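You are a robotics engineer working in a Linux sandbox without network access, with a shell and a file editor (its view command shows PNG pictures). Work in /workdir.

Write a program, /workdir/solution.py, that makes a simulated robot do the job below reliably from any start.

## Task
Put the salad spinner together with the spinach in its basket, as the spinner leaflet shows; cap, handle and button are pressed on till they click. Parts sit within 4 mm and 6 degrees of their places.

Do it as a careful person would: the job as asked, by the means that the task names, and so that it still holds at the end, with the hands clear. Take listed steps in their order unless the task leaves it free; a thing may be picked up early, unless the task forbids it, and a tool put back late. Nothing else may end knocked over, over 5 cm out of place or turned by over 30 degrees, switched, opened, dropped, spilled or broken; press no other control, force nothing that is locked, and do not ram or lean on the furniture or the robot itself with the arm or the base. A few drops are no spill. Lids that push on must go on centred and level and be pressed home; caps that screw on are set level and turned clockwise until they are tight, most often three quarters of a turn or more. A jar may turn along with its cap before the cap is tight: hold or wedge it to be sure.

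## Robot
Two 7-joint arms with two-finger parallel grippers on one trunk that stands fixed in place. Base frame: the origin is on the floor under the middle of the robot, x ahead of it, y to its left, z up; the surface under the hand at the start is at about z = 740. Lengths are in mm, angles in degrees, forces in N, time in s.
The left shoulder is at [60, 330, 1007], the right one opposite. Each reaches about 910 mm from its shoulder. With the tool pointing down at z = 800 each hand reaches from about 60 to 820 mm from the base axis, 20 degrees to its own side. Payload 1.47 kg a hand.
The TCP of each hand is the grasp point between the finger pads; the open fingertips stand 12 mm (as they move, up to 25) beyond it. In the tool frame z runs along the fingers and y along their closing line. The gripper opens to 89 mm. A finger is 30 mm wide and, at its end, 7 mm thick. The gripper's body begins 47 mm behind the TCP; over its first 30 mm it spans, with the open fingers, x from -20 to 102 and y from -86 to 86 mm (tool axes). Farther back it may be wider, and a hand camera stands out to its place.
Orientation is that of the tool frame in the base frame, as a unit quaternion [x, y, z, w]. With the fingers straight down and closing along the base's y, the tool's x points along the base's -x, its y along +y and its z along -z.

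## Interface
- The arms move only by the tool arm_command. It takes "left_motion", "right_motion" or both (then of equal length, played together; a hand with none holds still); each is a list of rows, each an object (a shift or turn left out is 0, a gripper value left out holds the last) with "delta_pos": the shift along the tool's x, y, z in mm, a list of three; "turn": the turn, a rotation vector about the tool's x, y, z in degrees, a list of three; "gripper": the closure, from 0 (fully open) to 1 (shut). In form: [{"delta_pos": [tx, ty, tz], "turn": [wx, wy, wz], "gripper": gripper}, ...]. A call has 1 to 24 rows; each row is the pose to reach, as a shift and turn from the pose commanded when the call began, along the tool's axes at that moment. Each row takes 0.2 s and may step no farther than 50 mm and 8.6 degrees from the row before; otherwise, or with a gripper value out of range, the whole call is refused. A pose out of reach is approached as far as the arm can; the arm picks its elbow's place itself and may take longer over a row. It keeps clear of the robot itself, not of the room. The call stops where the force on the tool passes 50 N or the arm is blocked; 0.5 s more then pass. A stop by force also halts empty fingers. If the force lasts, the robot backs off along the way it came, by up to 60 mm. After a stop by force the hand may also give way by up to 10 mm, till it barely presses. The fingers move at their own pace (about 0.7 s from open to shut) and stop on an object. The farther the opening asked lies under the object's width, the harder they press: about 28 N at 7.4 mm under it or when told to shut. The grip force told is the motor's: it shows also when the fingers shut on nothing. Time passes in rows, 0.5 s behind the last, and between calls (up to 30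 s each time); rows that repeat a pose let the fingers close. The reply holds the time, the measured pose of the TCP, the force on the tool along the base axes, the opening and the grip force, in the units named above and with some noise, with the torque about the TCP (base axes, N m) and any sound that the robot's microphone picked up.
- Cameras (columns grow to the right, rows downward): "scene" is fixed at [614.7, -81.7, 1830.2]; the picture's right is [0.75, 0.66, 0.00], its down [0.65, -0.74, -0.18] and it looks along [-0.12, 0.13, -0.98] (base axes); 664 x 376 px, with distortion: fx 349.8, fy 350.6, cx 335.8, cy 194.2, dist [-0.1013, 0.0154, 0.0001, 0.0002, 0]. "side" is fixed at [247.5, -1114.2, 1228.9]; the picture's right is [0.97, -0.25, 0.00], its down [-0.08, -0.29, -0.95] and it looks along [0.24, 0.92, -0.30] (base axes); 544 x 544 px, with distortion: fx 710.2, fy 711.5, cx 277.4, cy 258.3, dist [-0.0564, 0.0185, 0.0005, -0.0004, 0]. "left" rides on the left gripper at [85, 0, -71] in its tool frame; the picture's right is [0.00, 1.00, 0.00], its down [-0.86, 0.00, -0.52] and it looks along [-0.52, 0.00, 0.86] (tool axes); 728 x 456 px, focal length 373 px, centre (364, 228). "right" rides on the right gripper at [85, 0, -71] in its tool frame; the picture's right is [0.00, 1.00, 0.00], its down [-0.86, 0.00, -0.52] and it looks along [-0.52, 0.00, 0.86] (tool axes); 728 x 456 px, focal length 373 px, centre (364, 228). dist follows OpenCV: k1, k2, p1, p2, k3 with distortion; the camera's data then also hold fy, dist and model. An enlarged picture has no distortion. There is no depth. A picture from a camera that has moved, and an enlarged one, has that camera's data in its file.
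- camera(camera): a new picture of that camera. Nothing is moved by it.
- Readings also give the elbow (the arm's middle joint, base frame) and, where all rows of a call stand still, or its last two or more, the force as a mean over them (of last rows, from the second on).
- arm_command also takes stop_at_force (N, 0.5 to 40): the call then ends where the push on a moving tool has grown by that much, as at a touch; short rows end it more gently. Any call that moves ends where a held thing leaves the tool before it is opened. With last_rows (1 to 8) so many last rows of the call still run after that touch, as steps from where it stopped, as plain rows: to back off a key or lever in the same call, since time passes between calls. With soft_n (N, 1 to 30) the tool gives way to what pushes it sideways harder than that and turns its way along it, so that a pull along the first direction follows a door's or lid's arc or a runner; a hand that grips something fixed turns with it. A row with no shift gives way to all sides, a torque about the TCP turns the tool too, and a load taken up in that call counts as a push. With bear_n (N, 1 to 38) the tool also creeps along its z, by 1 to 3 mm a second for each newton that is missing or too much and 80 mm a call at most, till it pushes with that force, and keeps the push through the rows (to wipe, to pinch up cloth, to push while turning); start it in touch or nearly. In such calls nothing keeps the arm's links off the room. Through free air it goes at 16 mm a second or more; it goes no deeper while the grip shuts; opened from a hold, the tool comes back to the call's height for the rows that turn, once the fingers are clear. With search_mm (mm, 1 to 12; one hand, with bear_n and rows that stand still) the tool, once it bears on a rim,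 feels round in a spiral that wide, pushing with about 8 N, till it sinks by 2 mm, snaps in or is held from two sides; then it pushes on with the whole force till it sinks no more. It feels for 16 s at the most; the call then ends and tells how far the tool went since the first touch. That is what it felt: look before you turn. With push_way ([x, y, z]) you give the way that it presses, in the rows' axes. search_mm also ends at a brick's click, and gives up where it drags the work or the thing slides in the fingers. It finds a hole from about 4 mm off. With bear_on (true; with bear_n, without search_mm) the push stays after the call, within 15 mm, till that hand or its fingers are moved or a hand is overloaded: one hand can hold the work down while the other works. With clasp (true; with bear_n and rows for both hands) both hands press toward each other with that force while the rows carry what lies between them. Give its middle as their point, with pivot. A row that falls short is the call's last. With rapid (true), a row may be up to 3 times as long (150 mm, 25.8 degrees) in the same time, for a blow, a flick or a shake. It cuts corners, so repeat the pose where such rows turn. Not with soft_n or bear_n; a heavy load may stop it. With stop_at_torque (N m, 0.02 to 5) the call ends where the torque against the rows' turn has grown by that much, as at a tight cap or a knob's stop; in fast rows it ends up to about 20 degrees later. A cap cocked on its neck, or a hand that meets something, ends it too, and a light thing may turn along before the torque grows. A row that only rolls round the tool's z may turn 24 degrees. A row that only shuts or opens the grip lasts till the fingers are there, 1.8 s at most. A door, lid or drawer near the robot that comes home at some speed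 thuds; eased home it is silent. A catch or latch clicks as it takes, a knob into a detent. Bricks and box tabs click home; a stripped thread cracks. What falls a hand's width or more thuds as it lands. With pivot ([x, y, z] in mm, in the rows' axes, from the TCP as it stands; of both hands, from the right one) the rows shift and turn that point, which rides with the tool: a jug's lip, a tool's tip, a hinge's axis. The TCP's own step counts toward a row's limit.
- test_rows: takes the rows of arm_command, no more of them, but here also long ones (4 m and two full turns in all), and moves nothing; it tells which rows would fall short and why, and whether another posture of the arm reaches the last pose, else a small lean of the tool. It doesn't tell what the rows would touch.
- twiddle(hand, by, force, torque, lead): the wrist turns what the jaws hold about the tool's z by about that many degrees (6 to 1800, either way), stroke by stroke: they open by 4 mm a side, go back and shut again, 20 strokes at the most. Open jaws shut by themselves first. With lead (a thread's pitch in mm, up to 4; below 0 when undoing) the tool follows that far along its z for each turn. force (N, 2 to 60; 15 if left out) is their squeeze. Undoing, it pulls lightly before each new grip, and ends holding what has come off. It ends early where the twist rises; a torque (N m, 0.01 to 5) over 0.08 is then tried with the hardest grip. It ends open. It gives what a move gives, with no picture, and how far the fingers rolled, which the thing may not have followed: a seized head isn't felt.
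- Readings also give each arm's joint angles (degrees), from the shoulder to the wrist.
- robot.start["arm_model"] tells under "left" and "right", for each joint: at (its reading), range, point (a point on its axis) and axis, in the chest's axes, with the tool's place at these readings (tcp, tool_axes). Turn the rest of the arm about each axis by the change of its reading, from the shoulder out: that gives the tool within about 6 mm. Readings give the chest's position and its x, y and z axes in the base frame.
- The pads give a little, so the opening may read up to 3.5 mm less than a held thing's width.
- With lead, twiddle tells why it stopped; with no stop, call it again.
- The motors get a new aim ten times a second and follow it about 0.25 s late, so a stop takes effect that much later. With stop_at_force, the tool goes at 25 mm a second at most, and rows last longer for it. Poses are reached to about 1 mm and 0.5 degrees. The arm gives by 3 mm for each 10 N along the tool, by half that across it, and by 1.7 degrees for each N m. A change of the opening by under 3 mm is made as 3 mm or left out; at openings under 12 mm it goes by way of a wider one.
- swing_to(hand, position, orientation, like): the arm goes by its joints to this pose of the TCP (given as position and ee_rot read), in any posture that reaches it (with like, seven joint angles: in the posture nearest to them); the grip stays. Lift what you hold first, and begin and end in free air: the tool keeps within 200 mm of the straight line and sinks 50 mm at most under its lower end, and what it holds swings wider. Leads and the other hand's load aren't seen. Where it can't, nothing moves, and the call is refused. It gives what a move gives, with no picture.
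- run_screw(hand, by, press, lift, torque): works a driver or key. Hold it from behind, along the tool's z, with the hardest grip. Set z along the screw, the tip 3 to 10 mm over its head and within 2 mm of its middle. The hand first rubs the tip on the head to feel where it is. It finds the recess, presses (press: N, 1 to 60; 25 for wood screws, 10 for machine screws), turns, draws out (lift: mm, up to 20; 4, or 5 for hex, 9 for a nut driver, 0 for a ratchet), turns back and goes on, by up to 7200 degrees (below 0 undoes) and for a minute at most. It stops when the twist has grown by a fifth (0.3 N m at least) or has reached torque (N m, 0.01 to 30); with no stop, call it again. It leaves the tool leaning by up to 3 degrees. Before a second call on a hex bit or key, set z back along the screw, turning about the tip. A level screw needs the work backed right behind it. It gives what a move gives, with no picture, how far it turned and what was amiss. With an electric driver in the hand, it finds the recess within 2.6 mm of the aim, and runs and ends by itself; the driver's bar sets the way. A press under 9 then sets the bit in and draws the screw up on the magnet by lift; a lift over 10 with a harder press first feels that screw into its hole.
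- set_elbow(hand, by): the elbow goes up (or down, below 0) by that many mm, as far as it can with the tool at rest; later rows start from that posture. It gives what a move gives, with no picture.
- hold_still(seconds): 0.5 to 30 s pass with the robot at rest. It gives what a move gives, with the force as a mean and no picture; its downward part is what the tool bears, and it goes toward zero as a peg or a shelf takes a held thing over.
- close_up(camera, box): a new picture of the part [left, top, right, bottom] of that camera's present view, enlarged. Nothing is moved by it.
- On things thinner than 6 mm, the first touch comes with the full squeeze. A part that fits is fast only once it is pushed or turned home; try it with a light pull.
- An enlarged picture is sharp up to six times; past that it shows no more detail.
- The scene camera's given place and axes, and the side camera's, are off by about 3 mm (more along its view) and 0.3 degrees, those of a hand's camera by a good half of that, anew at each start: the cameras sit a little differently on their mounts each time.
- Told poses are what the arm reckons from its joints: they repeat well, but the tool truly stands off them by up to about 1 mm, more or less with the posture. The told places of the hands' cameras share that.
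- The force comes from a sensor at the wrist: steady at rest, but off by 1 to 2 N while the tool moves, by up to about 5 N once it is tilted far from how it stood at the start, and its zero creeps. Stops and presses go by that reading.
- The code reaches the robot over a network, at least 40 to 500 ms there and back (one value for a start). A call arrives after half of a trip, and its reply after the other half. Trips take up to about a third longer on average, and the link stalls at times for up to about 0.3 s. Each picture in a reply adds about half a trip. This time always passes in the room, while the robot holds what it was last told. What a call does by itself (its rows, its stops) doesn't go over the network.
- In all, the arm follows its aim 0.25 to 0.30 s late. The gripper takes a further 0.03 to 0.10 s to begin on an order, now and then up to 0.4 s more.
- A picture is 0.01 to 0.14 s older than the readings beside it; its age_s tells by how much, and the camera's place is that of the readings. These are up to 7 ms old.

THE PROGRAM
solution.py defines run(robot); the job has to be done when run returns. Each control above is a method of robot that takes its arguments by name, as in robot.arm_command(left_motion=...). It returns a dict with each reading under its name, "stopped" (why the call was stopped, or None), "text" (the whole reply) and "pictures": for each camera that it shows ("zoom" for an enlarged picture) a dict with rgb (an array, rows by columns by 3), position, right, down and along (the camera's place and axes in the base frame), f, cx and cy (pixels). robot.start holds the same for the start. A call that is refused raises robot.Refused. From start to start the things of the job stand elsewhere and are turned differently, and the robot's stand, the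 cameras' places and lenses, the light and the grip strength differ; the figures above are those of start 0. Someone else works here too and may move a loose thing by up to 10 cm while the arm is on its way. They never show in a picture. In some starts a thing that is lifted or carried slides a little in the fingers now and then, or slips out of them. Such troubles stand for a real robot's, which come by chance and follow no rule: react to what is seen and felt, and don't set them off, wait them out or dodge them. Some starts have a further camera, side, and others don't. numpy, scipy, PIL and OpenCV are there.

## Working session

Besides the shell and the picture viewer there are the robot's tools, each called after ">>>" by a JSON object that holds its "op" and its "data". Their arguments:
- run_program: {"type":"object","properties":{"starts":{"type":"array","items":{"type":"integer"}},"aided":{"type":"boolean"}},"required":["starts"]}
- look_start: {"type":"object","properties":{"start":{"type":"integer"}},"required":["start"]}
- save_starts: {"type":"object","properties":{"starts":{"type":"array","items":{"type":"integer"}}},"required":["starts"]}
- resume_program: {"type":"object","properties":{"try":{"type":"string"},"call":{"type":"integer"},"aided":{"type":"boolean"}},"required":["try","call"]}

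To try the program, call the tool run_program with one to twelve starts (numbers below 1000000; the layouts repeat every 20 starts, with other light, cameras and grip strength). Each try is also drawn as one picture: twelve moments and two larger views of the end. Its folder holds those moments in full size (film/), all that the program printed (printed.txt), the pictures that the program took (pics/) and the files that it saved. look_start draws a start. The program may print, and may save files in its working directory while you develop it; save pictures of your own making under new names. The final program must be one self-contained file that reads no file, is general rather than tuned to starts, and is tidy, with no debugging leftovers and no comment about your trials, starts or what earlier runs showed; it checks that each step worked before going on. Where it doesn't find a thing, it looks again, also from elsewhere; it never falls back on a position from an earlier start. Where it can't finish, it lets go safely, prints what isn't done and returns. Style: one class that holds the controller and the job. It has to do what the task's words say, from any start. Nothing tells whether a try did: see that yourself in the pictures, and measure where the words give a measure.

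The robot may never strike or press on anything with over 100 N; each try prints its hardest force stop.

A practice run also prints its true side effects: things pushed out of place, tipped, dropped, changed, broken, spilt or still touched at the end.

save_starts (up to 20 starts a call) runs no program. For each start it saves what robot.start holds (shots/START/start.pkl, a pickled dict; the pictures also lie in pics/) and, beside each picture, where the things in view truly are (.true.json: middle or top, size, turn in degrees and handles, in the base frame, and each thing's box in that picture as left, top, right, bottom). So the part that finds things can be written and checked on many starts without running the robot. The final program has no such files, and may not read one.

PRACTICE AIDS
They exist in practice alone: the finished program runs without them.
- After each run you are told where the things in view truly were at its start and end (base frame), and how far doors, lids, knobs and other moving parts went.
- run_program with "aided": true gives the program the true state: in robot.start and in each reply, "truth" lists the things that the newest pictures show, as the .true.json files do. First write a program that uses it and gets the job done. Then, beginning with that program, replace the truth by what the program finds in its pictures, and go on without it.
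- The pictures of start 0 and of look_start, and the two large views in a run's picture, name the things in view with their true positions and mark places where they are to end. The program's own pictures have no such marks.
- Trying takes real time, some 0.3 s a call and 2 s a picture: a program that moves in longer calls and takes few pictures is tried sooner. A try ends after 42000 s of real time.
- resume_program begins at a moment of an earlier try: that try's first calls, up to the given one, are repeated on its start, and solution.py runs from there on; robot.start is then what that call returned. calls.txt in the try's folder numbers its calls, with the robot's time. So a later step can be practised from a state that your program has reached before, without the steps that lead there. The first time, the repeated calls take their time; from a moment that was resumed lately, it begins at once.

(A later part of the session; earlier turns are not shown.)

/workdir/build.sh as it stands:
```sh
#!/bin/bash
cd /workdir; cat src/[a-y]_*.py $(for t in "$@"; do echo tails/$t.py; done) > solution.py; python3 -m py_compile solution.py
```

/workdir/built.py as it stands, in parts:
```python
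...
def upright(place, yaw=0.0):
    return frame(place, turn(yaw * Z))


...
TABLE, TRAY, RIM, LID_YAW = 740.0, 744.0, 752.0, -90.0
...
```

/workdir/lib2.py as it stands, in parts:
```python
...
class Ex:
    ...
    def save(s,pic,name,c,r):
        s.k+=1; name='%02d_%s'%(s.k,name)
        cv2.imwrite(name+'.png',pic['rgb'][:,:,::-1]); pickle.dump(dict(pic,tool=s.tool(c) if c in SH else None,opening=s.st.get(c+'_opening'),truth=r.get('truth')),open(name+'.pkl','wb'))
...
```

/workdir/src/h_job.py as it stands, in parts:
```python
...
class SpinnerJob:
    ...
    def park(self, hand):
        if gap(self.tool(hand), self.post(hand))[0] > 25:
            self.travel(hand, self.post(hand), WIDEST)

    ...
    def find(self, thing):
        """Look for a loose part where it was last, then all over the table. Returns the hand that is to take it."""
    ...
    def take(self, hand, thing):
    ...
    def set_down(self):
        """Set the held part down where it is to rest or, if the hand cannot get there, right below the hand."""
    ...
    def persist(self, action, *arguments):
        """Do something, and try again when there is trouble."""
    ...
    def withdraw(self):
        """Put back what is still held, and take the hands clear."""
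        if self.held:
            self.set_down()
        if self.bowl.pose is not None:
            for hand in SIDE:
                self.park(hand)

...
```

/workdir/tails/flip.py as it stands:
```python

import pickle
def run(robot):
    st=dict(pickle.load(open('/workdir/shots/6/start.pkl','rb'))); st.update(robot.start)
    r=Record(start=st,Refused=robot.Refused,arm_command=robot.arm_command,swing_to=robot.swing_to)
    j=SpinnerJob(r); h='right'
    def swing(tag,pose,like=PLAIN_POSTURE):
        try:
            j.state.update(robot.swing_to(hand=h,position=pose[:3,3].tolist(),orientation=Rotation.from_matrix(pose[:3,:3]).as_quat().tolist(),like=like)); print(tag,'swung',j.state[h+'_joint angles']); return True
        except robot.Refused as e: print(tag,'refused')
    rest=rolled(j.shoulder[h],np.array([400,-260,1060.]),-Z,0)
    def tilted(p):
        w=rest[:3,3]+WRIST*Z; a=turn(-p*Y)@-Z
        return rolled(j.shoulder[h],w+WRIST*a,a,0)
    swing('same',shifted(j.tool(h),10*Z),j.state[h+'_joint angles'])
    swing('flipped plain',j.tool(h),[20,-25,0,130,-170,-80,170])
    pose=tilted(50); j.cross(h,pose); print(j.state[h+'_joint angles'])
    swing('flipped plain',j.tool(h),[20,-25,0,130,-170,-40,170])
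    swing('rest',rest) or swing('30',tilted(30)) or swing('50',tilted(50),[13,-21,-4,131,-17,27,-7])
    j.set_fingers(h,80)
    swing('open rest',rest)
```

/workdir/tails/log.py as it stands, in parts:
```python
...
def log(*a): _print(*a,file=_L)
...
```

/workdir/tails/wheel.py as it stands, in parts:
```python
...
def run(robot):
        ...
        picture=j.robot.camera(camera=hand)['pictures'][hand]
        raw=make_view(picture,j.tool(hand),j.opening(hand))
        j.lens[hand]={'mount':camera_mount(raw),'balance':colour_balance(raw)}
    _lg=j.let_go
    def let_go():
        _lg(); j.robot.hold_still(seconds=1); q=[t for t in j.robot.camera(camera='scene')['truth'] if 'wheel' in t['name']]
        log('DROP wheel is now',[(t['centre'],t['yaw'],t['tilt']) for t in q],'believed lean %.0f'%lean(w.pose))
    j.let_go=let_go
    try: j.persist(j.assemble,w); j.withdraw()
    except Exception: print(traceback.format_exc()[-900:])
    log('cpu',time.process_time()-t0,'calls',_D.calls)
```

View /workdir/v.png

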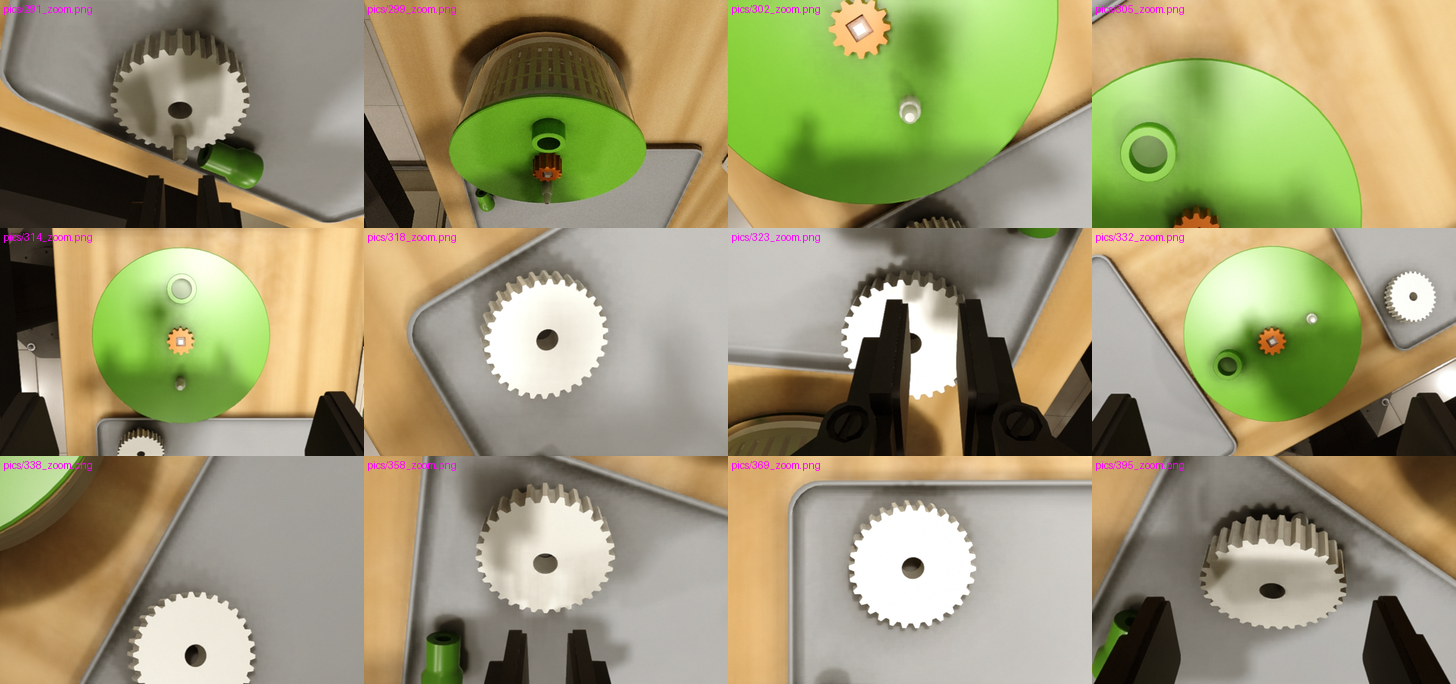

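```bash
cd /workdir && python3 - <<'E'
s=open('tails/wheel.py').read()
s=s.replace("    try: j.persist(j.assemble,w); j.withdraw()\n","""    def tilt(): return [t for t in j.robot.camera(camera='scene')['truth'] if 'wheel' in t['name']][0]
    def flip():
        global letting_go
        keep=letting_go; letting_go=lambda part,t: (180-t)/3; j.plan=j.plan_righting
        try:
            w.taken=False; w.pose=upright([*tilt()['centre'][:2],TRAY])
            for k in range(3):
                j.take(j.find(w),w); j.set_down(); j.park(j.last_hand); q=tilt(); log('DROP flipped',q['centre'],q['tilt'])
                if q['tilt']>140: break
        except RuntimeError as e: log('DROP flip trouble',e)
        finally: letting_go=keep; del j.plan
        if not j.held: w.pose=upright([*tilt()['centre'][:2],TRAY]); w.taken=True
    try: flip(); j.persist(j.assemble,w); j.withdraw()
""")
open('tails/flip.py','w').write(s)
E
./build.sh log flip
```

```text
(no output)
```

>>> {"op": "resume_program", "data": {"try": "043_start507", "call": 228, "aided": true}}

```text
start 507: the program ran to its end; ended at 473 s after 55 calls; force stops 0; side effects: none; picture: runs/046_start507/film.png
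truly, at the start (base frame, mm): spinner bowl middle [407.0, -25.0, 788.0], turned 169.0 degrees; spinner basket middle [502.0, 197.0, 780.0], turned -88.0 degrees; bunch of fresh spinach middle [540.0, 345.0, 764.0], turned -88.0 degrees; bunch of fresh spinach middle [472.0, 324.0, 764.0], turned -28.0 degrees; bunch of fresh spinach middle [357.0, 169.0, 764.0], turned 81.0 degrees; drive disc middle [365.0, 298.0, 765.0], turned -88.0 degrees; spinner lid middle [501.0, -248.0, 760.0], turned -90.0 degrees; small gear middle [541.0, -389.0, 752.0], turned -168.0 degrees; crank wheel middle [338.0, -215.0, 757.0], turned -143.0 degrees; axle cap middle [501.0, -411.0, 751.0], turned 165.0 degrees; crank handle middle [321.0, -267.0, 755.0], turned 101.0 degrees; brake button middle [358.0, -416.0, 759.0], turned 49.0 degrees; grey tray middle [448.0, -290.0, 745.0], turned -90.0 degrees; grey tray middle [434.0, 247.0, 745.0], turned -88.0 degrees; spinner leaflet middle [742.0, 12.0, 873.0], turned -92.0 degrees
truly, at the end (base frame, mm): spinner bowl middle [407.0, -25.0, 788.0], turned 169.0 degrees; spinner basket middle [408.0, -26.0, 784.0], turned -88.0 degrees; bunch of fresh spinach middle [408.0, -57.0, 771.0], turned -148.0 degrees; bunch of fresh spinach middle [383.0, -8.0, 771.0], turned -75.0 degrees; bunch of fresh spinach middle [434.0, -7.0, 771.0], turned 67.0 degrees; drive disc middle [408.0, -24.0, 835.0], turned -90.0 degrees; spinner lid middle [408.0, -24.0, 846.0], turned -91.0 degrees; small gear middle [408.0, -24.0, 847.0], turned -178.0 degrees; crank wheel middle [408.0, -67.0, 853.0], turned -91.0 degrees; crank handle middle [316.0, -267.0, 755.0], turned 170.0 degrees; brake button middle [358.0, -415.0, 759.0], turned 49.0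 degrees; grey tray middle [434.0, 247.0, 745.0], turned -88.0 degrees; grey tray middle [448.0, -289.0, 745.0], turned -90.0 degrees
```

```bash
cd /workdir && grep -E "DROP|DONE|PRINT|SEAT|MEASURE.*wheel.*score 0.[3-9]" runs/046_start507/log.txt | cut -c1-170
```

```text
  MEASURE pose_near identify wheel #4 score 0.85 z 744.1 err [2.7 0.4 0.6] yaw 0.3 lean 0.0/0 true [338.0, -215.0, 757.0]
  MEASURE inspect hover wheel #5 score 0.58 z 744.4 err [0.4 1.4 0.9] yaw 0.4 lean 0.2/0 true [338.0, -215.0, 757.0]
DROP flip trouble the wheel has slipped out of the fingers
  MEASURE pose_near identify wheel #8 score 0.85 z 742.7 err [-1.3  0.6 -0.8] yaw 0.5 lean 0.0/0 true [447.0, -188.0, 757.0]
  MEASURE pose_near identify wheel #8 score 0.84 z 742.8 err [-1.3  0.6 -0.8] yaw 0.5 lean 1.7/0 true [447.0, -188.0, 757.0]
  MEASURE pose_near identify wheel #8 score 0.43 z 764.1 err [-2.2 -1.8 -6.1] yaw -46.8 lean 167.5/0 true [447.0, -188.0, 757.0]
  MEASURE inspect hover wheel #9 score 0.55 z 743.6 err [0.  2.  0.1] yaw 0.6 lean 0.0/0 true [447.0, -188.0, 757.0]
  MEASURE measure_hold put wheel #10 score 0.61 z 880.8 err [-0.5  1.4 -0.7] yaw -0.3 lean 0.5/0 true [408.0, 3.0, 895.0]
  SEAT wheel #11 True z 829.0 err [-0.7 -0.1 -0.5] yaw 0.5 lean 0.0/0 true [408.0, -24.0, 846.0]
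DROP wheel is now [([408.0, -67.0, 853.0], -91.0, 0)] believed lean 0
  MEASURE inspect confirm wheel #12 score 0.64 z 839.4 err [ 0.1  0.5 -0.1] yaw 0.5 lean 0.2/0 true [408.0, -67.0, 853.0]
DONE True wheel z 839.0 err [ 0.1  0.5 -0.5] yaw 0.5 lean 0.0/0 true [408.0, -67.0, 853.0]
```

```bash
cd /workdir && python3 - <<'E'
s=open('tails/flip.py').read()
s=s.replace("""            for k in range(3):
                j.take(j.find(w),w); j.set_down(); j.park(j.last_hand); q=tilt(); log('DROP flipped',q['centre'],q['tilt'])
""","""            for k in range(6):
                try:
                    if not j.held: j.take(j.find(w),w)
                    j.set_down(); j.park(j.last_hand)
                except RuntimeError as e: log('DROP flip trouble',e); continue
                q=tilt(); log('DROP flipped',q['centre'],q['tilt'])
""")
open('tails/flip.py','w').write(s)
E
./build.sh log flip
```

```text
(no output)
```

>>> {"op": "resume_program", "data": {"try": "043_start507", "call": 228, "aided": true}}

```text
start 507: the program ran to its end; ended at 557 s after 92 calls; force stops 0; side effects: none; picture: runs/047_start507/film.png
truly, at the start (base frame, mm): spinner bowl middle [407.0, -25.0, 788.0], turned 169.0 degrees; spinner basket middle [502.0, 197.0, 780.0], turned -88.0 degrees; bunch of fresh spinach middle [540.0, 345.0, 764.0], turned -88.0 degrees; bunch of fresh spinach middle [472.0, 324.0, 764.0], turned -28.0 degrees; bunch of fresh spinach middle [357.0, 169.0, 764.0], turned 81.0 degrees; drive disc middle [365.0, 298.0, 765.0], turned -88.0 degrees; spinner lid middle [501.0, -248.0, 760.0], turned -90.0 degrees; small gear middle [541.0, -389.0, 752.0], turned -168.0 degrees; crank wheel middle [338.0, -215.0, 757.0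], turned -143.0 degrees; axle cap middle [501.0, -411.0, 751.0], turned 165.0 degrees; crank handle middle [321.0, -267.0, 755.0], turned 101.0 degrees; brake button middle [358.0, -416.0, 759.0], turned 49.0 degrees; grey tray middle [448.0, -290.0, 745.0], turned -90.0 degrees; grey tray middle [434.0, 247.0, 745.0], turned -88.0 degrees; spinner leaflet middle [742.0, 12.0, 873.0], turned -92.0 degrees
truly, at the end (base frame, mm): spinner bowl middle [407.0, -25.0, 788.0], turned 169.0 degrees; spinner basket middle [408.0, -26.0, 784.0], turned -88.0 degrees; bunch of fresh spinach middle [408.0, -57.0, 771.0], turned -148.0 degrees; bunch of fresh spinach middle [383.0, -8.0, 771.0], turned -75.0 degrees; bunch of fresh spinach middle [434.0, -7.0, 771.0], turned 67.0 degrees; drive disc middle [408.0, -24.0, 835.0], turned -90.0 degrees; spinner lid middle [408.0, -24.0, 846.0], turned -91.0 degrees; small gear middle [408.0, -23.0, 847.0], turned -179.0 degrees; crank wheel middle [407.0, -66.0, 853.0], turned -91.0 degrees; crank handle middle [319.0, -266.0, 755.0], turned 170.0 degrees; brake button middle [359.0, -415.0, 759.0], turned 49.0 degrees; grey tray middle [434.0, 247.0, 745.0], turned -88.0 degrees; grey tray middle [450.0, -290.0, 745.0], turned -90.0 degrees
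Trying again: the wheel must first be set down in a better pose.
```

```bash
cd /workdir && grep -E "DROP|DONE|PRINT|SEAT|MEASURE.*wheel.*score 0.[3-9]" runs/047_start507/log.txt | cut -c1-170 | head -70
```

```text
  MEASURE pose_near identify wheel #4 score 0.84 z 743.6 err [ 2.3 -0.8  0.1] yaw 0.0 lean 0.0/0 true [338.0, -215.0, 757.0]
  MEASURE inspect hover wheel #5 score 0.56 z 744.2 err [0.4 1.7 0.7] yaw 0.5 lean 0.1/0 true [338.0, -215.0, 757.0]
DROP wheel is now [([498.0, -266.0, 752.0], -54.0, 163)] believed lean 102
DROP flipped [498.0, -266.0, 752.0] 163
  MEASURE pose_near identify wheel #8 score 0.35 z 743.9 err [-0.5  4.9  5.4] yaw -169.2 lean 0.0/163 true [498.0, -266.0, 752.0]
  MEASURE pose_near identify wheel #8 score 0.53 z 750.4 err [-0.5  4.9 11.3] yaw -155.2 lean 16.6/163 true [498.0, -266.0, 752.0]
  MEASURE pose_near identify wheel #8 score 0.61 z 763.2 err [ 0.9  1.1 -1.7] yaw -12.3 lean 163.2/163 true [498.0, -266.0, 752.0]
  MEASURE inspect hover wheel #9 score 0.72 z 764.4 err [-0.9  1.7 -0.5] yaw -0.0 lean 163.0/163 true [498.0, -266.0, 752.0]
PRINT Trying again: the wheel must first be set down in a better pose.
DROP wheel is now [([501.0, -276.0, 757.0], -85.0, 0)] believed lean 61
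  MEASURE pose_near identify wheel #13 score 0.82 z 743.4 err [-0.4  0.1 -0.1] yaw 0.7 lean 0.1/0 true [501.0, -276.0, 757.0]
  MEASURE pose_near identify wheel #13 score 0.82 z 743.4 err [-0.4  0.2 -0.1] yaw 0.7 lean 2.5/0 true [501.0, -276.0, 757.0]
  MEASURE pose_near identify wheel #13 score 0.76 z 758.3 err [ -0.4  -1.4 -12.1] yaw -11.3 lean 172.4/0 true [501.0, -276.0, 757.0]
  MEASURE inspect hover wheel #14 score 0.62 z 743.7 err [-0.   0.7  0.2] yaw 0.7 lean 0.2/0 true [501.0, -276.0, 757.0]
  MEASURE measure_hold put wheel #15 score 0.57 z 880.7 err [-0.8  0.1  0.2] yaw -0.1 lean 0.5/0 true [408.0, -90.0, 894.0]
  SEAT wheel #16 True z 829.0 err [-1.4 -0.2 -0.5] yaw 0.3 lean 0.0/0 true [408.0, -24.0, 846.0]
DROP wheel is now [([407.0, -66.0, 853.0], -91.0, 0)] believed lean 0
  MEASURE inspect confirm wheel #17 score 0.64 z 838.4 err [-0.5  0.4 -1.1] yaw 0.1 lean 0.6/0 true [407.0, -66.0, 853.0]
DONE True wheel z 839.0 err [-0.5  0.2 -0.5] yaw 0.1 lean 0.0/0 true [407.0, -66.0, 853.0]
```

```bash
cd /workdir && python3 - <<'E'
s=open('tails/flip.py').read()
s=s.replace("lambda part,t: (180-t)/3","lambda part,t: abs(t-89)*2").replace("if q['tilt']>140: break","if 70<q['tilt']<125: break").replace("        if not j.held: w.pose=upright([*tilt()['centre'][:2],TRAY]); w.taken=True\n","")
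open('tails/rim.py','w').write(s)
E
./build.sh log rim
```

```text
(no output)
```

>>> {"op": "resume_program", "data": {"try": "043_start507", "call": 228, "aided": true}}

```text
start 507: the program ran to its end; ended at 535 s after 88 calls; force stops 0; side effects: none; picture: runs/048_start507/film.png
truly, at the start (base frame, mm): spinner bowl middle [407.0, -25.0, 788.0], turned 169.0 degrees; spinner basket middle [502.0, 197.0, 780.0], turned -88.0 degrees; bunch of fresh spinach middle [540.0, 345.0, 764.0], turned -88.0 degrees; bunch of fresh spinach middle [472.0, 324.0, 764.0], turned -28.0 degrees; bunch of fresh spinach middle [357.0, 169.0, 764.0], turned 81.0 degrees; drive disc middle [365.0, 298.0, 765.0], turned -88.0 degrees; spinner lid middle [501.0, -248.0, 760.0], turned -90.0 degrees; small gear middle [541.0, -389.0, 752.0], turned -168.0 degrees; crank wheel middle [338.0, -215.0, 757.0], turned -143.0 degrees; axle cap middle [501.0, -411.0, 751.0], turned 165.0 degrees; crank handle middle [321.0, -267.0, 755.0], turned 101.0 degrees; brake button middle [358.0, -416.0, 759.0], turned 49.0 degrees; grey tray middle [448.0, -290.0, 745.0], turned -90.0 degrees; grey tray middle [434.0, 247.0, 745.0], turned -88.0 degrees; spinner leaflet middle [742.0, 12.0, 873.0], turned -92.0 degrees
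truly, at the end (base frame, mm): spinner bowl middle [407.0, -25.0, 788.0], turned 169.0 degrees; spinner basket middle [408.0, -26.0, 784.0], turned -88.0 degrees; bunch of fresh spinach middle [408.0, -57.0, 771.0], turned -148.0 degrees; bunch of fresh spinach middle [383.0, -8.0, 771.0], turned -75.0 degrees; bunch of fresh spinach middle [434.0, -7.0, 771.0], turned 67.0 degrees; drive disc middle [408.0, -24.0, 835.0], turned -90.0 degrees; spinner lid middle [408.0, -24.0, 846.0], turned -91.0 degrees; small gear middle [408.0, -23.0, 847.0], turned -179.0 degrees; crank wheel middle [408.0, -67.0, 853.0], turned -91.0 degrees; crank handle middle [321.0, -269.0, 755.0], turned 159.0 degrees; brake button middle [360.0, -418.0, 759.0], turned 49.0 degrees; grey tray middle [434.0, 247.0, 745.0], turned -88.0 degrees; grey tray middle [450.0, -292.0, 745.0], turned -90.0 degrees
Trying again: the wheel must first be set down in a better pose.
```

```bash
cd /workdir && grep -E "DROP|DONE|PRINT|SEAT|MEASURE.*wheel.*score 0.[3-9]|search_upended" runs/048_start507/log.txt | cut -c1-170 | head -70
```

```text
  MEASURE pose_near identify wheel #4 score 0.85 z 743.8 err [3.6 1.3 0.3] yaw 0.4 lean 0.0/0 true [338.0, -215.0, 757.0]
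  MEASURE inspect hover wheel #5 score 0.55 z 743.7 err [-0.5  0.3  0.2] yaw 0.4 lean 0.1/0 true [338.0, -215.0, 757.0]
DROP wheel is now [([503.0, -250.0, 772.0], 0.0, 90)] believed lean 90
DROP flipped [503.0, -250.0, 772.0] 90
  MEASURE search_upended find wheel #8 score 0.74 z 772.1 err [0.4 1.3 0.2] yaw -0.5 lean 89.8/90 true [503.0, -250.0, 772.0]
  MEASURE inspect hover wheel #9 score 0.55 z 772.3 err [-0.   2.   0.3] yaw 0.1 lean 90.0/90 true [503.0, -250.0, 772.0]
PRINT Trying again: the wheel must first be set down in a better pose.
DROP wheel is now [([500.0, -254.0, 757.0], 101.0, 0)] believed lean 18
  MEASURE pose_near identify wheel #12 score 0.81 z 743.4 err [ 0.2 -0.4 -0.1] yaw 0.4 lean 0.0/0 true [500.0, -254.0, 757.0]
  MEASURE pose_near identify wheel #12 score 0.82 z 743.6 err [ 0.2 -0.4  0.1] yaw 0.3 lean 1.5/0 true [500.0, -254.0, 757.0]
  MEASURE pose_near identify wheel #12 score 0.48 z 763.4 err [ 0.3 -2.9 -6.7] yaw 168.5 lean 167.0/0 true [500.0, -254.0, 757.0]
  MEASURE inspect hover wheel #13 score 0.58 z 743.8 err [0.2 1.3 0.3] yaw 0.4 lean 0.1/0 true [500.0, -254.0, 757.0]
  MEASURE measure_hold put wheel #14 score 0.58 z 880.1 err [-0.  -0.3  0.6] yaw 0.0 lean 0.2/0 true [407.0, -89.0, 893.0]
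  SEAT wheel #15 True z 829.0 err [-0.8 -0.8 -0.5] yaw 0.2 lean 0.0/0 true [408.0, -24.0, 846.0]
DROP wheel is now [([408.0, -67.0, 853.0], -91.0, 0)] believed lean 0
  MEASURE inspect confirm wheel #16 score 0.62 z 838.5 err [-0.9  0.1 -1. ] yaw 0.1 lean 0.6/0 true [408.0, -67.0, 853.0]
DONE True wheel z 839.0 err [-0.9  0.  -0.5] yaw 0.1 lean 0.0/0 true [408.0, -67.0, 853.0]
```

```bash
cd /workdir && ./build.sh && md5sum solution.py && rm -rf src_049 && cp -r src src_049 && awk 'length>120' solution.py | wc -l && (python3 -m pyflakes solution.py 2>&1 | head)
```

```text
e2e700fa47180197859678d9b55e77ce  solution.py
0
python3.13: No module named pyflakes
```

>>> {"op": "run_program", "data": {"starts": [607,600,601,605,609,610,611,612,614,615]}}

```text
start 607: the program ran to its end; ended at 648 s after 410 calls; force stops 0; side effects: none; picture: runs/049_start607/film.png
truly, at the start (base frame, mm): spinner bowl middle [407.0, -25.0, 788.0], turned 169.0 degrees; spinner basket middle [502.0, 197.0, 780.0], turned -88.0 degrees; bunch of fresh spinach middle [540.0, 345.0, 764.0], turned -88.0 degrees; bunch of fresh spinach middle [472.0, 324.0, 764.0], turned -28.0 degrees; bunch of fresh spinach middle [357.0, 169.0, 764.0], turned 81.0 degrees; drive disc middle [365.0, 298.0, 765.0], turned -88.0 degrees; spinner lid middle [501.0, -248.0, 760.0], turned -90.0 degrees; small gear middle [541.0, -389.0, 752.0], turned -168.0 degrees; crank wheel middle [338.0, -215.0, 757.0], turned -143.0 degrees; axle cap middle [501.0, -411.0, 751.0], turned 165.0 degrees; crank handle middle [321.0, -267.0, 755.0], turned 101.0 degrees; brake button middle [358.0, -416.0, 759.0], turned 49.0 degrees; grey tray middle [448.0, -290.0, 745.0], turned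 -90.0 degrees; grey tray middle [434.0, 247.0, 745.0], turned -88.0 degrees
truly, at the end (base frame, mm): spinner bowl middle [407.0, -25.0, 788.0], turned 170.0 degrees; spinner basket middle [407.0, -26.0, 784.0], turned -96.0 degrees; bunch of fresh spinach middle [380.0, -10.0, 771.0], turned -135.0 degrees; bunch of fresh spinach middle [434.0, -7.0, 771.0], turned -75.0 degrees; bunch of fresh spinach middle [408.0, -57.0, 771.0], turned 67.0 degrees; drive disc middle [409.0, -26.0, 835.0], turned -91.0 degrees; spinner lid middle [407.0, -26.0, 846.0], turned -91.0 degrees; small gear middle [408.0, -26.0, 847.0], turned -90.0 degrees; crank wheel middle [406.0, -69.0, 853.0], turned -90.0 degrees; axle cap middle [407.0, -69.0, 861.0], turned -156.0 degrees; crank handle middle [406.0, -90.0, 871.0], turned 96.0 degrees; brake button middle [408.0, 24.0, 855.0], turned 48.0 degrees; grey tray middle [434.0, 247.0, 745.0], turned -88.0 degrees; grey tray middle [447.0, -290.0, 745.0], turned -90.0 degrees
Trying again: the lid has slipped out of the fingers.
Trying again: the handle has slipped out of the fingers.
The salad spinner is together.

start 600: the program ran to its end; ended at 689 s after 376 calls; force stops 0; side effects: none; picture: runs/049_start600/film.png
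truly, at the start (base frame, mm): spinner bowl middle [584.0, 96.0, 788.0], turned -92.0 degrees; spinner basket middle [614.0, 298.0, 780.0], turned -90.0 degrees; bunch of fresh spinach middle [659.0, 424.0, 764.0], turned 21.0 degrees; bunch of fresh spinach middle [588.0, 425.0, 764.0], turned -30.0 degrees; bunch of fresh spinach middle [449.0, 229.0, 764.0], turned -46.0 degrees; drive disc middle [480.0, 402.0, 765.0], turned -90.0 degrees; spinner lid middle [601.0, -148.0, 760.0], turned -90.0 degrees; small gear middle [545.0, -300.0, 752.0], turned 61.0 degrees; crank wheel middle [459.0, -154.0, 757.0], turned -159.0 degrees; axle cap middle [655.0, -282.0, 751.0], turned 177.0 degrees; crank handle middle [411.0, -278.0, 755.0], turned -115.0 degrees; brake button middle [459.0, -322.0, 759.0], turned 1.0 degrees; grey tray middle [548.0, -190.0, 745.0], turned -90.0 degrees; grey tray middle [548.0, 350.0, 745.0], turned -90.0 degrees
truly, at the end (base frame, mm): spinner bowl middle [585.0, 96.0, 788.0], turned -91.0 degrees; spinner basket middle [584.0, 96.0, 784.0], turned -89.0 degrees; bunch of fresh spinach middle [586.0, 65.0, 771.0], turned -20.0 degrees; bunch of fresh spinach middle [609.0, 117.0, 771.0], turned -60.0 degrees; bunch of fresh spinach middle [555.0, 109.0, 771.0], turned -47.0 degrees; drive disc middle [584.0, 96.0, 835.0], turned -90.0 degrees; spinner lid middle [583.0, 96.0, 846.0], turned -90.0 degrees; small gear middle [584.0, 96.0, 847.0], turned 90.0 degrees; crank wheel middle [584.0, 54.0, 853.0], turned -90.0 degrees; axle cap middle [583.0, 54.0, 861.0], turned -154.0 degrees; crank handle middle [584.0, 33.0, 871.0], turned 135.0 degrees; brake button middle [584.0, 146.0, 855.0], turned -14.0 degrees; grey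 tray middle [548.0, 350.0, 745.0], turned -90.0 degrees; grey tray middle [548.0, -190.0, 745.0], turned -90.0 degrees; spinner leaflet middle [843.0, 119.0, 873.0], turned -84.0 degrees
The salad spinner is together.

start 601: the program ran to its end; ended at 818 s after 386 calls; force stops 0; side effects: none; picture: runs/049_start601/film.png
truly, at the start (base frame, mm): spinner bowl middle [579.0, 27.0, 788.0], turned -76.0 degrees; spinner basket middle [649.0, 251.0, 780.0], turned -89.0 degrees; bunch of fresh spinach middle [687.0, 399.0, 764.0], turned -89.0 degrees; bunch of fresh spinach middle [620.0, 378.0, 764.0], turned -29.0 degrees; bunch of fresh spinach middle [527.0, 207.0, 764.0], turned -111.0 degrees; drive disc middle [512.0, 352.0, 765.0], turned -89.0 degrees; spinner lid middle [651.0, -198.0, 760.0], turned -90.0 degrees; small gear middle [693.0, -368.0, 752.0], turned -113.0 degrees; crank wheel middle [498.0, -132.0, 757.0], turned -132.0 degrees; axle cap middle [523.0, -267.0, 751.0], turned 145.0 degrees; crank handle middle [463.0, -258.0, 755.0], turned -117.0 degrees; brake button middle [573.0, -340.0, 759.0], turned -94.0 degrees; grey tray middle [598.0, -240.0, 745.0], turned -90.0 degrees; grey tray middle [582.0, 302.0, 745.0], turned -89.0 degrees
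truly, at the end (base frame, mm): spinner bowl middle [579.0, 27.0, 788.0], turned -76.0 degrees; spinner basket middle [579.0, 27.0, 784.0], turned -89.0 degrees; bunch of fresh spinach middle [552.0, 42.0, 771.0], turned -118.0 degrees; bunch of fresh spinach middle [606.0, 46.0, 771.0], turned -58.0 degrees; bunch of fresh spinach middle [579.0, -5.0, 771.0], turned -128.0 degrees; drive disc middle [580.0, 27.0, 835.0], turned -90.0 degrees; spinner lid middle [579.0, 26.0, 846.0], turned -91.0 degrees; small gear middle [579.0, 26.0, 847.0], turned -90.0 degrees; crank wheel middle [578.0, -17.0, 853.0], turned -91.0 degrees; axle cap middle [578.0, -17.0, 861.0], turned 144.0 degrees; crank handle middle [578.0, -38.0, 871.0], turned -69.0 degrees; brake button middle [579.0, 76.0, 855.0], turned -95.0 degrees; grey tray middle [582.0, 302.0, 745.0], turned -89.0 degrees; grey tray middle [598.0, -240.0, 745.0], turned -90.0 degrees; spinner leaflet middle [902.0, -8.0, 873.0], turned -80.0 degrees
Trying again: the lid is no longer where it was.
The salad spinner is together.

start 605: the program ran to its end; ended at 755 s after 401 calls; force stops 0; side effects: none; picture: runs/049_start605/film.png
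truly, at the start (base frame, mm): spinner bowl middle [643.0, 36.0, 788.0], turned -94.0 degrees; spinner basket middle [708.0, 248.0, 780.0], turned -91.0 degrees; bunch of fresh spinach middle [776.0, 363.0, 764.0], turned -133.0 degrees; bunch of fresh spinach middle [684.0, 375.0, 764.0], turned -31.0 degrees; bunch of fresh spinach middle [526.0, 204.0, 764.0], turned -87.0 degrees; drive disc middle [576.0, 354.0, 765.0], turned -91.0 degrees; spinner lid middle [701.0, -198.0, 760.0], turned -90.0 degrees; small gear middle [706.0, -322.0, 752.0], turned -80.0 degrees; crank wheel middle [528.0, -136.0, 757.0], turned 105.0 degrees; axle cap middle [576.0, -307.0, 751.0], turned -47.0 degrees; crank handle middle [536.0, -295.0, 755.0], turned 78.0 degrees; brake button middle [626.0, -317.0, 759.0], turned 115.0 degrees; grey tray middle [648.0, -240.0, 745.0], turned -90.0 degrees
truly, at the end (base frame, mm): spinner bowl middle [643.0, 36.0, 788.0], turned -94.0 degrees; spinner basket middle [642.0, 36.0, 784.0], turned -90.0 degrees; bunch of fresh spinach middle [670.0, 51.0, 772.0], turned -93.0 degrees; bunch of fresh spinach middle [623.0, 71.0, 771.0], turned -20.0 degrees; bunch of fresh spinach middle [642.0, 3.0, 771.0], turned -104.0 degrees; drive disc middle [643.0, 35.0, 835.0], turned -90.0 degrees; spinner lid middle [641.0, 36.0, 846.0], turned -91.0 degrees; small gear middle [642.0, 36.0, 847.0], turned -90.0 degrees; crank wheel middle [642.0, -7.0, 853.0], turned -91.0 degrees; axle cap middle [641.0, -7.0, 861.0], turned -123.0 degrees; crank handle middle [641.0, -28.0, 871.0], turned 156.0 degrees; brake button middle [642.0, 86.0, 855.0], turned 146.0 degrees; grey tray middle [643.0, 301.0, 745.0], turned -91.0 degrees; grey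 tray middle [648.0, -240.0, 745.0], turned -90.0 degrees; spinner leaflet middle [949.0, -26.0, 873.0], turned -89.0 degrees
Trying again: the spinach has slipped out of the fingers.
The salad spinner is together.

start 609: the program ran to its end; ended at 609 s after 371 calls; force stops 0; side effects: none; picture: runs/049_start609/film.png
truly, at the start (base frame, mm): spinner bowl middle [611.0, 84.0, 788.0], turned -95.0 degrees; spinner basket middle [714.0, 298.0, 780.0], turned -90.0 degrees; bunch of fresh spinach middle [759.0, 461.0, 764.0], turned 106.0 degrees; bunch of fresh spinach middle [688.0, 425.0, 764.0], turned -30.0 degrees; bunch of fresh spinach middle [597.0, 256.0, 764.0], turned 143.0 degrees; drive disc middle [580.0, 402.0, 765.0], turned -90.0 degrees; spinner lid middle [678.0, -142.0, 760.0], turned -88.0 degrees; small gear middle [751.0, -292.0, 752.0], turned -6.0 degrees; crank wheel middle [524.0, -110.0, 757.0], turned -48.0 degrees; axle cap middle [636.0, -289.0, 751.0], turned 121.0 degrees; crank handle middle [518.0, -200.0, 755.0], turned -53.0 degrees; brake button middle [571.0, -288.0, 759.0], turned -88.0 degrees; grey tray middle [627.0, -186.0, 745.0], turned -88.0 degrees; grey tray middle [648.0, 350.0, 745.0], turned -90.0 degrees
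truly, at the end (base frame, mm): spinner bowl middle [612.0, 84.0, 788.0], turned -95.0 degrees; spinner basket middle [612.0, 84.0, 784.0], turned -90.0 degrees; bunch of fresh spinach middle [583.0, 101.0, 771.0], turned 74.0 degrees; bunch of fresh spinach middle [636.0, 104.0, 771.0], turned -60.0 degrees; bunch of fresh spinach middle [611.0, 54.0, 771.0], turned 126.0 degrees; drive disc middle [612.0, 83.0, 835.0], turned -90.0 degrees; spinner lid middle [611.0, 83.0, 846.0], turned -91.0 degrees; small gear middle [612.0, 83.0, 847.0], turned 90.0 degrees; crank wheel middle [611.0, 40.0, 853.0], turned -91.0 degrees; axle cap middle [610.0, 40.0, 861.0], turned 136.0 degrees; crank handle middle [610.0, 19.0, 871.0], turned -98.0 degrees; brake button middle [611.0, 133.0, 855.0], turned -88.0 degrees; grey tray middle [627.0, -186.0, 745.0], turned -88.0 degrees; grey tray middle [648.0, 350.0, 745.0], turned -90.0 degrees
The salad spinner is together.

start 610: the program ran to its end; ended at 707 s after 430 calls; force stops 0; side effects: none; picture: runs/049_start610/film.png
truly, at the start (base frame, mm): spinner bowl middle [571.0, -12.0, 788.0], turned -82.0 degrees; spinner basket middle [608.0, 198.0, 780.0], turned -90.0 degrees; bunch of fresh spinach middle [650.0, 373.0, 764.0], turned 127.0 degrees; bunch of fresh spinach middle [582.0, 325.0, 764.0], turned -30.0 degrees; bunch of fresh spinach middle [474.0, 170.0, 764.0], turned -142.0 degrees; drive disc middle [474.0, 301.0, 765.0], turned -90.0 degrees; spinner lid middle [601.0, -248.0, 760.0], turned -90.0 degrees; small gear middle [534.0, -393.0, 752.0], turned -147.0 degrees; crank wheel middle [448.0, -210.0, 757.0], turned -50.0 degrees; axle cap middle [583.0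, -390.0, 751.0], turned -90.0 degrees; crank handle middle [434.0, -358.0, 755.0], turned 0.0 degrees; brake button middle [664.0, -422.0, 759.0], turned 132.0 degrees; grey tray middle [542.0, 249.0, 745.0], turned -90.0 degrees; grey tray middle [548.0, -290.0, 745.0], turned -90.0 degrees; spinner leaflet middle [841.0, 30.0, 873.0], turned -93.0 degrees
truly, at the end (base frame, mm): spinner bowl middle [571.0, -12.0, 788.0], turned -82.0 degrees; spinner basket middle [570.0, -12.0, 784.0], turned -85.0 degrees; bunch of fresh spinach middle [542.0, 3.0, 771.0], turned 80.0 degrees; bunch of fresh spinach middle [599.0, 5.0, 771.0], turned -55.0 degrees; bunch of fresh spinach middle [570.0, -45.0, 771.0], turned -159.0 degrees; drive disc middle [571.0, -13.0, 835.0], turned -89.0 degrees; spinner lid middle [569.0, -13.0, 846.0], turned -91.0 degrees; small gear middle [571.0, -13.0, 847.0], turned -89.0 degrees; crank wheel middle [569.0, -55.0, 853.0], turned -90.0 degrees; axle cap middle [569.0, -55.0, 861.0], turned -60.0 degrees; crank handle middle [569.0, -75.0, 871.0], turned -99.0 degrees; brake button middle [570.0, 37.0, 855.0], turned -34.0 degrees; grey tray middle [542.0, 249.0, 745.0], turned -90.0 degrees; grey tray middle [548.0, -290.0, 745.0], turned -90.0 degrees; spinner leaflet middle [841.0, 30.0, 873.0], turned -93.0 degrees
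Trying again: the handle must first be set down in a better pose.
Trying again: the button has slipped out of the fingers.
Trying again: the button must first be set down in a better pose.
Trying again: the button has slipped out of the fingers.
The salad spinner is together.

start 611: the program ran to its end; ended at 820 s after 424 calls; force stops 0; side effects: none; picture: runs/049_start611/film.png
truly, at the start (base frame, mm): spinner bowl middle [602.0, -12.0, 788.0], turned -88.0 degrees; spinner basket middle [702.0, 202.0, 780.0], turned -88.0 degrees; bunch of fresh spinach middle [740.0, 350.0, 764.0], turned -88.0 degrees; bunch of fresh spinach middle [673.0, 328.0, 764.0], turned -28.0 degrees; bunch of fresh spinach middle [543.0, 160.0, 764.0], turned 32.0 degrees; drive disc middle [566.0, 302.0, 765.0], turned -88.0 degrees; spinner lid middle [674.0, -231.0, 760.0], turned -89.0 degrees; small gear middle [620.0, -365.0, 752.0], turned -70.0 degrees; crank wheel middle [528.0, -240.0, 757.0], turned -10.0 degrees; axle cap middle [735.0, -363.0, 751.0], turned -28.0 degrees; crank handle middle [525.0, -309.0, 755.0], turned -103.0 degrees; brake button middle [681.0, -394.0, 759.0], turned 24.0 degrees; grey tray middle [635.0, 252.0, 745.0], turned -88.0 degrees; grey tray middle [622.0, -274.0, 745.0], turned -89.0 degrees
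truly, at the end (base frame, mm): spinner bowl middle [602.0, -12.0, 788.0], turned -88.0 degrees; spinner basket middle [602.0, -12.0, 784.0], turned -88.0 degrees; bunch of fresh spinach middle [625.0, 8.0, 771.0], turned -120.0 degrees; bunch of fresh spinach middle [599.0, -42.0, 771.0], turned -58.0 degrees; bunch of fresh spinach middle [573.0, 3.0, 771.0], turned 16.0 degrees; drive disc middle [603.0, -12.0, 835.0], turned -89.0 degrees; spinner lid middle [602.0, -13.0, 846.0], turned -87.0 degrees; small gear middle [603.0, -12.0, 847.0], turned 1.0 degrees; crank wheel middle [605.0, -56.0, 853.0], turned -87.0 degrees; axle cap middle [604.0, -56.0, 861.0], turned 14.0 degrees; crank handle middle [606.0, -76.0, 871.0], turned -96.0 degrees; brake button middle [599.0, 37.0, 855.0], turned 28.0 degrees; grey tray middle [635.0, 252.0, 745.0], turned -88.0 degrees; grey tray middle [622.0, -274.0, 745.0], turned -89.0 degrees
Trying again: the gear has slipped out of the fingers.
Trying again: the gear must first be set down in a better pose.
The salad spinner is together.

start 612: the program ran to its end; ended at 688 s after 383 calls; force stops 0; side effects: none; picture: runs/049_start612/film.png
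truly, at the start (base frame, mm): spinner bowl middle [451.0, 32.0, 788.0], turned -76.0 degrees; spinner basket middle [514.0, 248.0, 780.0], turned -90.0 degrees; bunch of fresh spinach middle [628.0, 394.0, 760.0], turned -143.0 degrees; bunch of fresh spinach middle [520.0, 418.0, 764.0], turned -155.0 degrees; bunch of fresh spinach middle [353.0, 210.0, 764.0], turned 30.0 degrees; drive disc middle [380.0, 352.0, 765.0], turned -90.0 degrees; spinner lid middle [501.0, -198.0, 760.0], turned -90.0 degrees; small gear middle [545.0, -345.0, 752.0], turned 158.0 degrees; crank wheel middle [343.0, -196.0, 757.0], turned -76.0 degrees; axle cap middle [356.0, -300.0, 751.0], turned 14.0 degrees; crank handle middle [324.0, -269.0, 755.0], turned 44.0 degrees; brake button middle [413.0, -372.0, 759.0], turned 144.0 degrees; grey tray middle [448.0, -240.0, 745.0], turned -90.0 degrees; spinner leaflet middle [741.0, -27.0, 873.0], turned -90.0 degrees; grey tray middle [448.0, 300.0, 745.0], turned -90.0 degrees
truly, at the end (base frame, mm): spinner bowl middle [451.0, 32.0, 788.0], turned -76.0 degrees; spinner basket middle [451.0, 33.0, 784.0], turned -89.0 degrees; bunch of fresh spinach middle [422.0, 46.0, 771.0], turned -171.0 degrees; bunch of fresh spinach middle [450.0, 0.0, 771.0], turned 162.0 degrees; bunch of fresh spinach middle [477.0, 49.0, 771.0], turned 15.0 degrees; drive disc middle [451.0, 32.0, 835.0], turned -90.0 degrees; spinner lid middle [450.0, 32.0, 846.0], turned -91.0 degrees; small gear middle [451.0, 32.0, 847.0], turned -180.0 degrees; crank wheel middle [450.0, -11.0, 853.0], turned -90.0 degrees; axle cap middle [449.0, -11.0, 861.0], turned -2.0 degrees; crank handle middle [450.0, -32.0, 871.0], turned 54.0 degrees; brake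 button middle [450.0, 82.0, 855.0], turned 143.0 degrees; grey tray middle [448.0, 300.0, 745.0], turned -90.0 degrees; grey tray middle [448.0, -240.0, 745.0], turned -90.0 degrees; spinner leaflet middle [741.0, -27.0, 873.0], turned -90.0 degrees
The salad spinner is together.

start 614: the program ran to its end; ended at 634 s after 384 calls; force stops 0; side effects: none; picture: runs/049_start614/film.png
truly, at the start (base frame, mm): spinner bowl middle [590.0, 38.0, 788.0], turned -1.0 degrees; spinner basket middle [714.0, 248.0, 780.0], turned -90.0 degrees; bunch of fresh spinach middle [702.0, 414.0, 764.0], turned 86.0 degrees; bunch of fresh spinach middle [830.0, 439.0, 760.0], turned 82.0 degrees; bunch of fresh spinach middle [560.0, 185.0, 764.0], turned -56.0 degrees; drive disc middle [580.0, 352.0, 765.0], turned -90.0 degrees; spinner lid middle [701.0, -198.0, 760.0], turned -90.0 degrees; small gear middle [729.0, -352.0, 752.0], turned 41.0 degrees; crank wheel middle [548.0, -160.0, 757.0], turned -50.0 degrees; axle cap middle [683.0, -366.0, 751.0], turned -21.0 degrees; crank handle middle [520.0, -326.0, 755.0], turned 127.0 degrees; brake button middle [574.0, -315.0, 759.0], turned 160.0 degrees; grey tray middle [648.0, -240.0, 745.0], turned -90.0 degrees
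truly, at the end (base frame, mm): spinner bowl middle [590.0, 38.0, 788.0], turned -1.0 degrees; spinner basket middle [590.0, 38.0, 784.0], turned -90.0 degrees; bunch of fresh spinach middle [619.0, 53.0, 771.0], turned 56.0 degrees; bunch of fresh spinach middle [560.0, 64.0, 771.0], turned 29.0 degrees; bunch of fresh spinach middle [588.0, 7.0, 771.0], turned -70.0 degrees; drive disc middle [591.0, 37.0, 835.0], turned -90.0 degrees; spinner lid middle [589.0, 37.0, 846.0], turned -91.0 degrees; small gear middle [590.0, 37.0, 847.0], turned 0.0 degrees; crank wheel middle [589.0, -6.0, 853.0], turned -90.0 degrees; axle cap middle [589.0, -6.0, 861.0], turned -6.0 degrees; crank handle middle [589.0, -27.0, 871.0], turned -67.0 degrees; brake button middle [590.0, 87.0, 855.0], turned 159.0 degrees; grey tray middle [648.0, 300.0, 745.0], turned -90.0 degrees; grey tray middle [648.0, -240.0, 745.0], turned -90.0 degrees; spinner leaflet middle [943.0, 135.0, 873.0], turned -86.0 degrees
Trying again: the spinach is no longer where it was.
The salad spinner is together.

start 615: the program ran to its end; ended at 650 s after 369 calls; force stops 0; side effects: none; picture: runs/049_start615/film.png
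truly, at the start (base frame, mm): spinner bowl middle [458.0, 15.0, 788.0], turned -172.0 degrees; spinner basket middle [551.0, 225.0, 780.0], turned -91.0 degrees; bunch of fresh spinach middle [621.0, 360.0, 764.0], turned 58.0 degrees; bunch of fresh spinach middle [527.0, 353.0, 764.0], turned -31.0 degrees; bunch of fresh spinach middle [415.0, 216.0, 764.0], turned -164.0 degrees; drive disc middle [419.0, 331.0, 765.0], turned -91.0 degrees; spinner lid middle [551.0, -198.0, 760.0], turned -90.0 degrees; small gear middle [603.0, -340.0, 752.0], turned -90.0 degrees; crank wheel middle [398.0, -160.0, 757.0], turned -50.0 degrees; axle cap middle [412.0, -336.0, 751.0], turned 95.0 degrees; crank handle middle [367.0, -299.0, 755.0], turned -8.0 degrees; brake button middle [491.0, -354.0, 759.0], turned -48.0 degrees; grey tray middle [498.0, -240.0, 745.0], turned -90.0 degrees; grey tray middle [486.0, 278.0, 745.0], turned -91.0 degrees
truly, at the end (base frame, mm): spinner bowl middle [458.0, 15.0, 788.0], turned -172.0 degrees; spinner basket middle [458.0, 15.0, 784.0], turned -90.0 degrees; bunch of fresh spinach middle [432.0, 34.0, 771.0], turned 14.0 degrees; bunch of fresh spinach middle [459.0, -18.0, 771.0], turned -74.0 degrees; bunch of fresh spinach middle [484.0, 30.0, 771.0], turned -179.0 degrees; drive disc middle [459.0, 15.0, 835.0], turned -90.0 degrees; spinner lid middle [459.0, 14.0, 846.0], turned -91.0 degrees; small gear middle [458.0, 15.0, 847.0], turned -90.0 degrees; crank wheel middle [458.0, -30.0, 853.0], turned -90.0 degrees; axle cap middle [458.0, -29.0, 861.0], turned 20.0 degrees; crank handle middle [458.0, -50.0, 871.0], turned -55.0 degrees; brake button middle [459.0, 64.0, 855.0], turned -48.0 degrees; grey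 tray middle [486.0, 278.0, 745.0], turned -91.0 degrees; grey tray middle [498.0, -240.0, 745.0], turned -90.0 degrees; spinner leaflet middle [794.0, -32.0, 873.0], turned -86.0 degrees
The salad spinner is together.
```

```bash
cd /workdir; python3 - <<'E'
from PIL import Image
ims=[Image.open(f'runs/049_start{n}/film.png') for n in (607,610,611,605)]
W,H=ims[0].size
out=Image.new('RGB',(1280,2*400))
for i,im in enumerate(ims): out.paste(im.crop((0,H-400,640,H)),((i%2)*640,(i//2)*400))
out.save('v.png')
E
```

```text
(no output)
```

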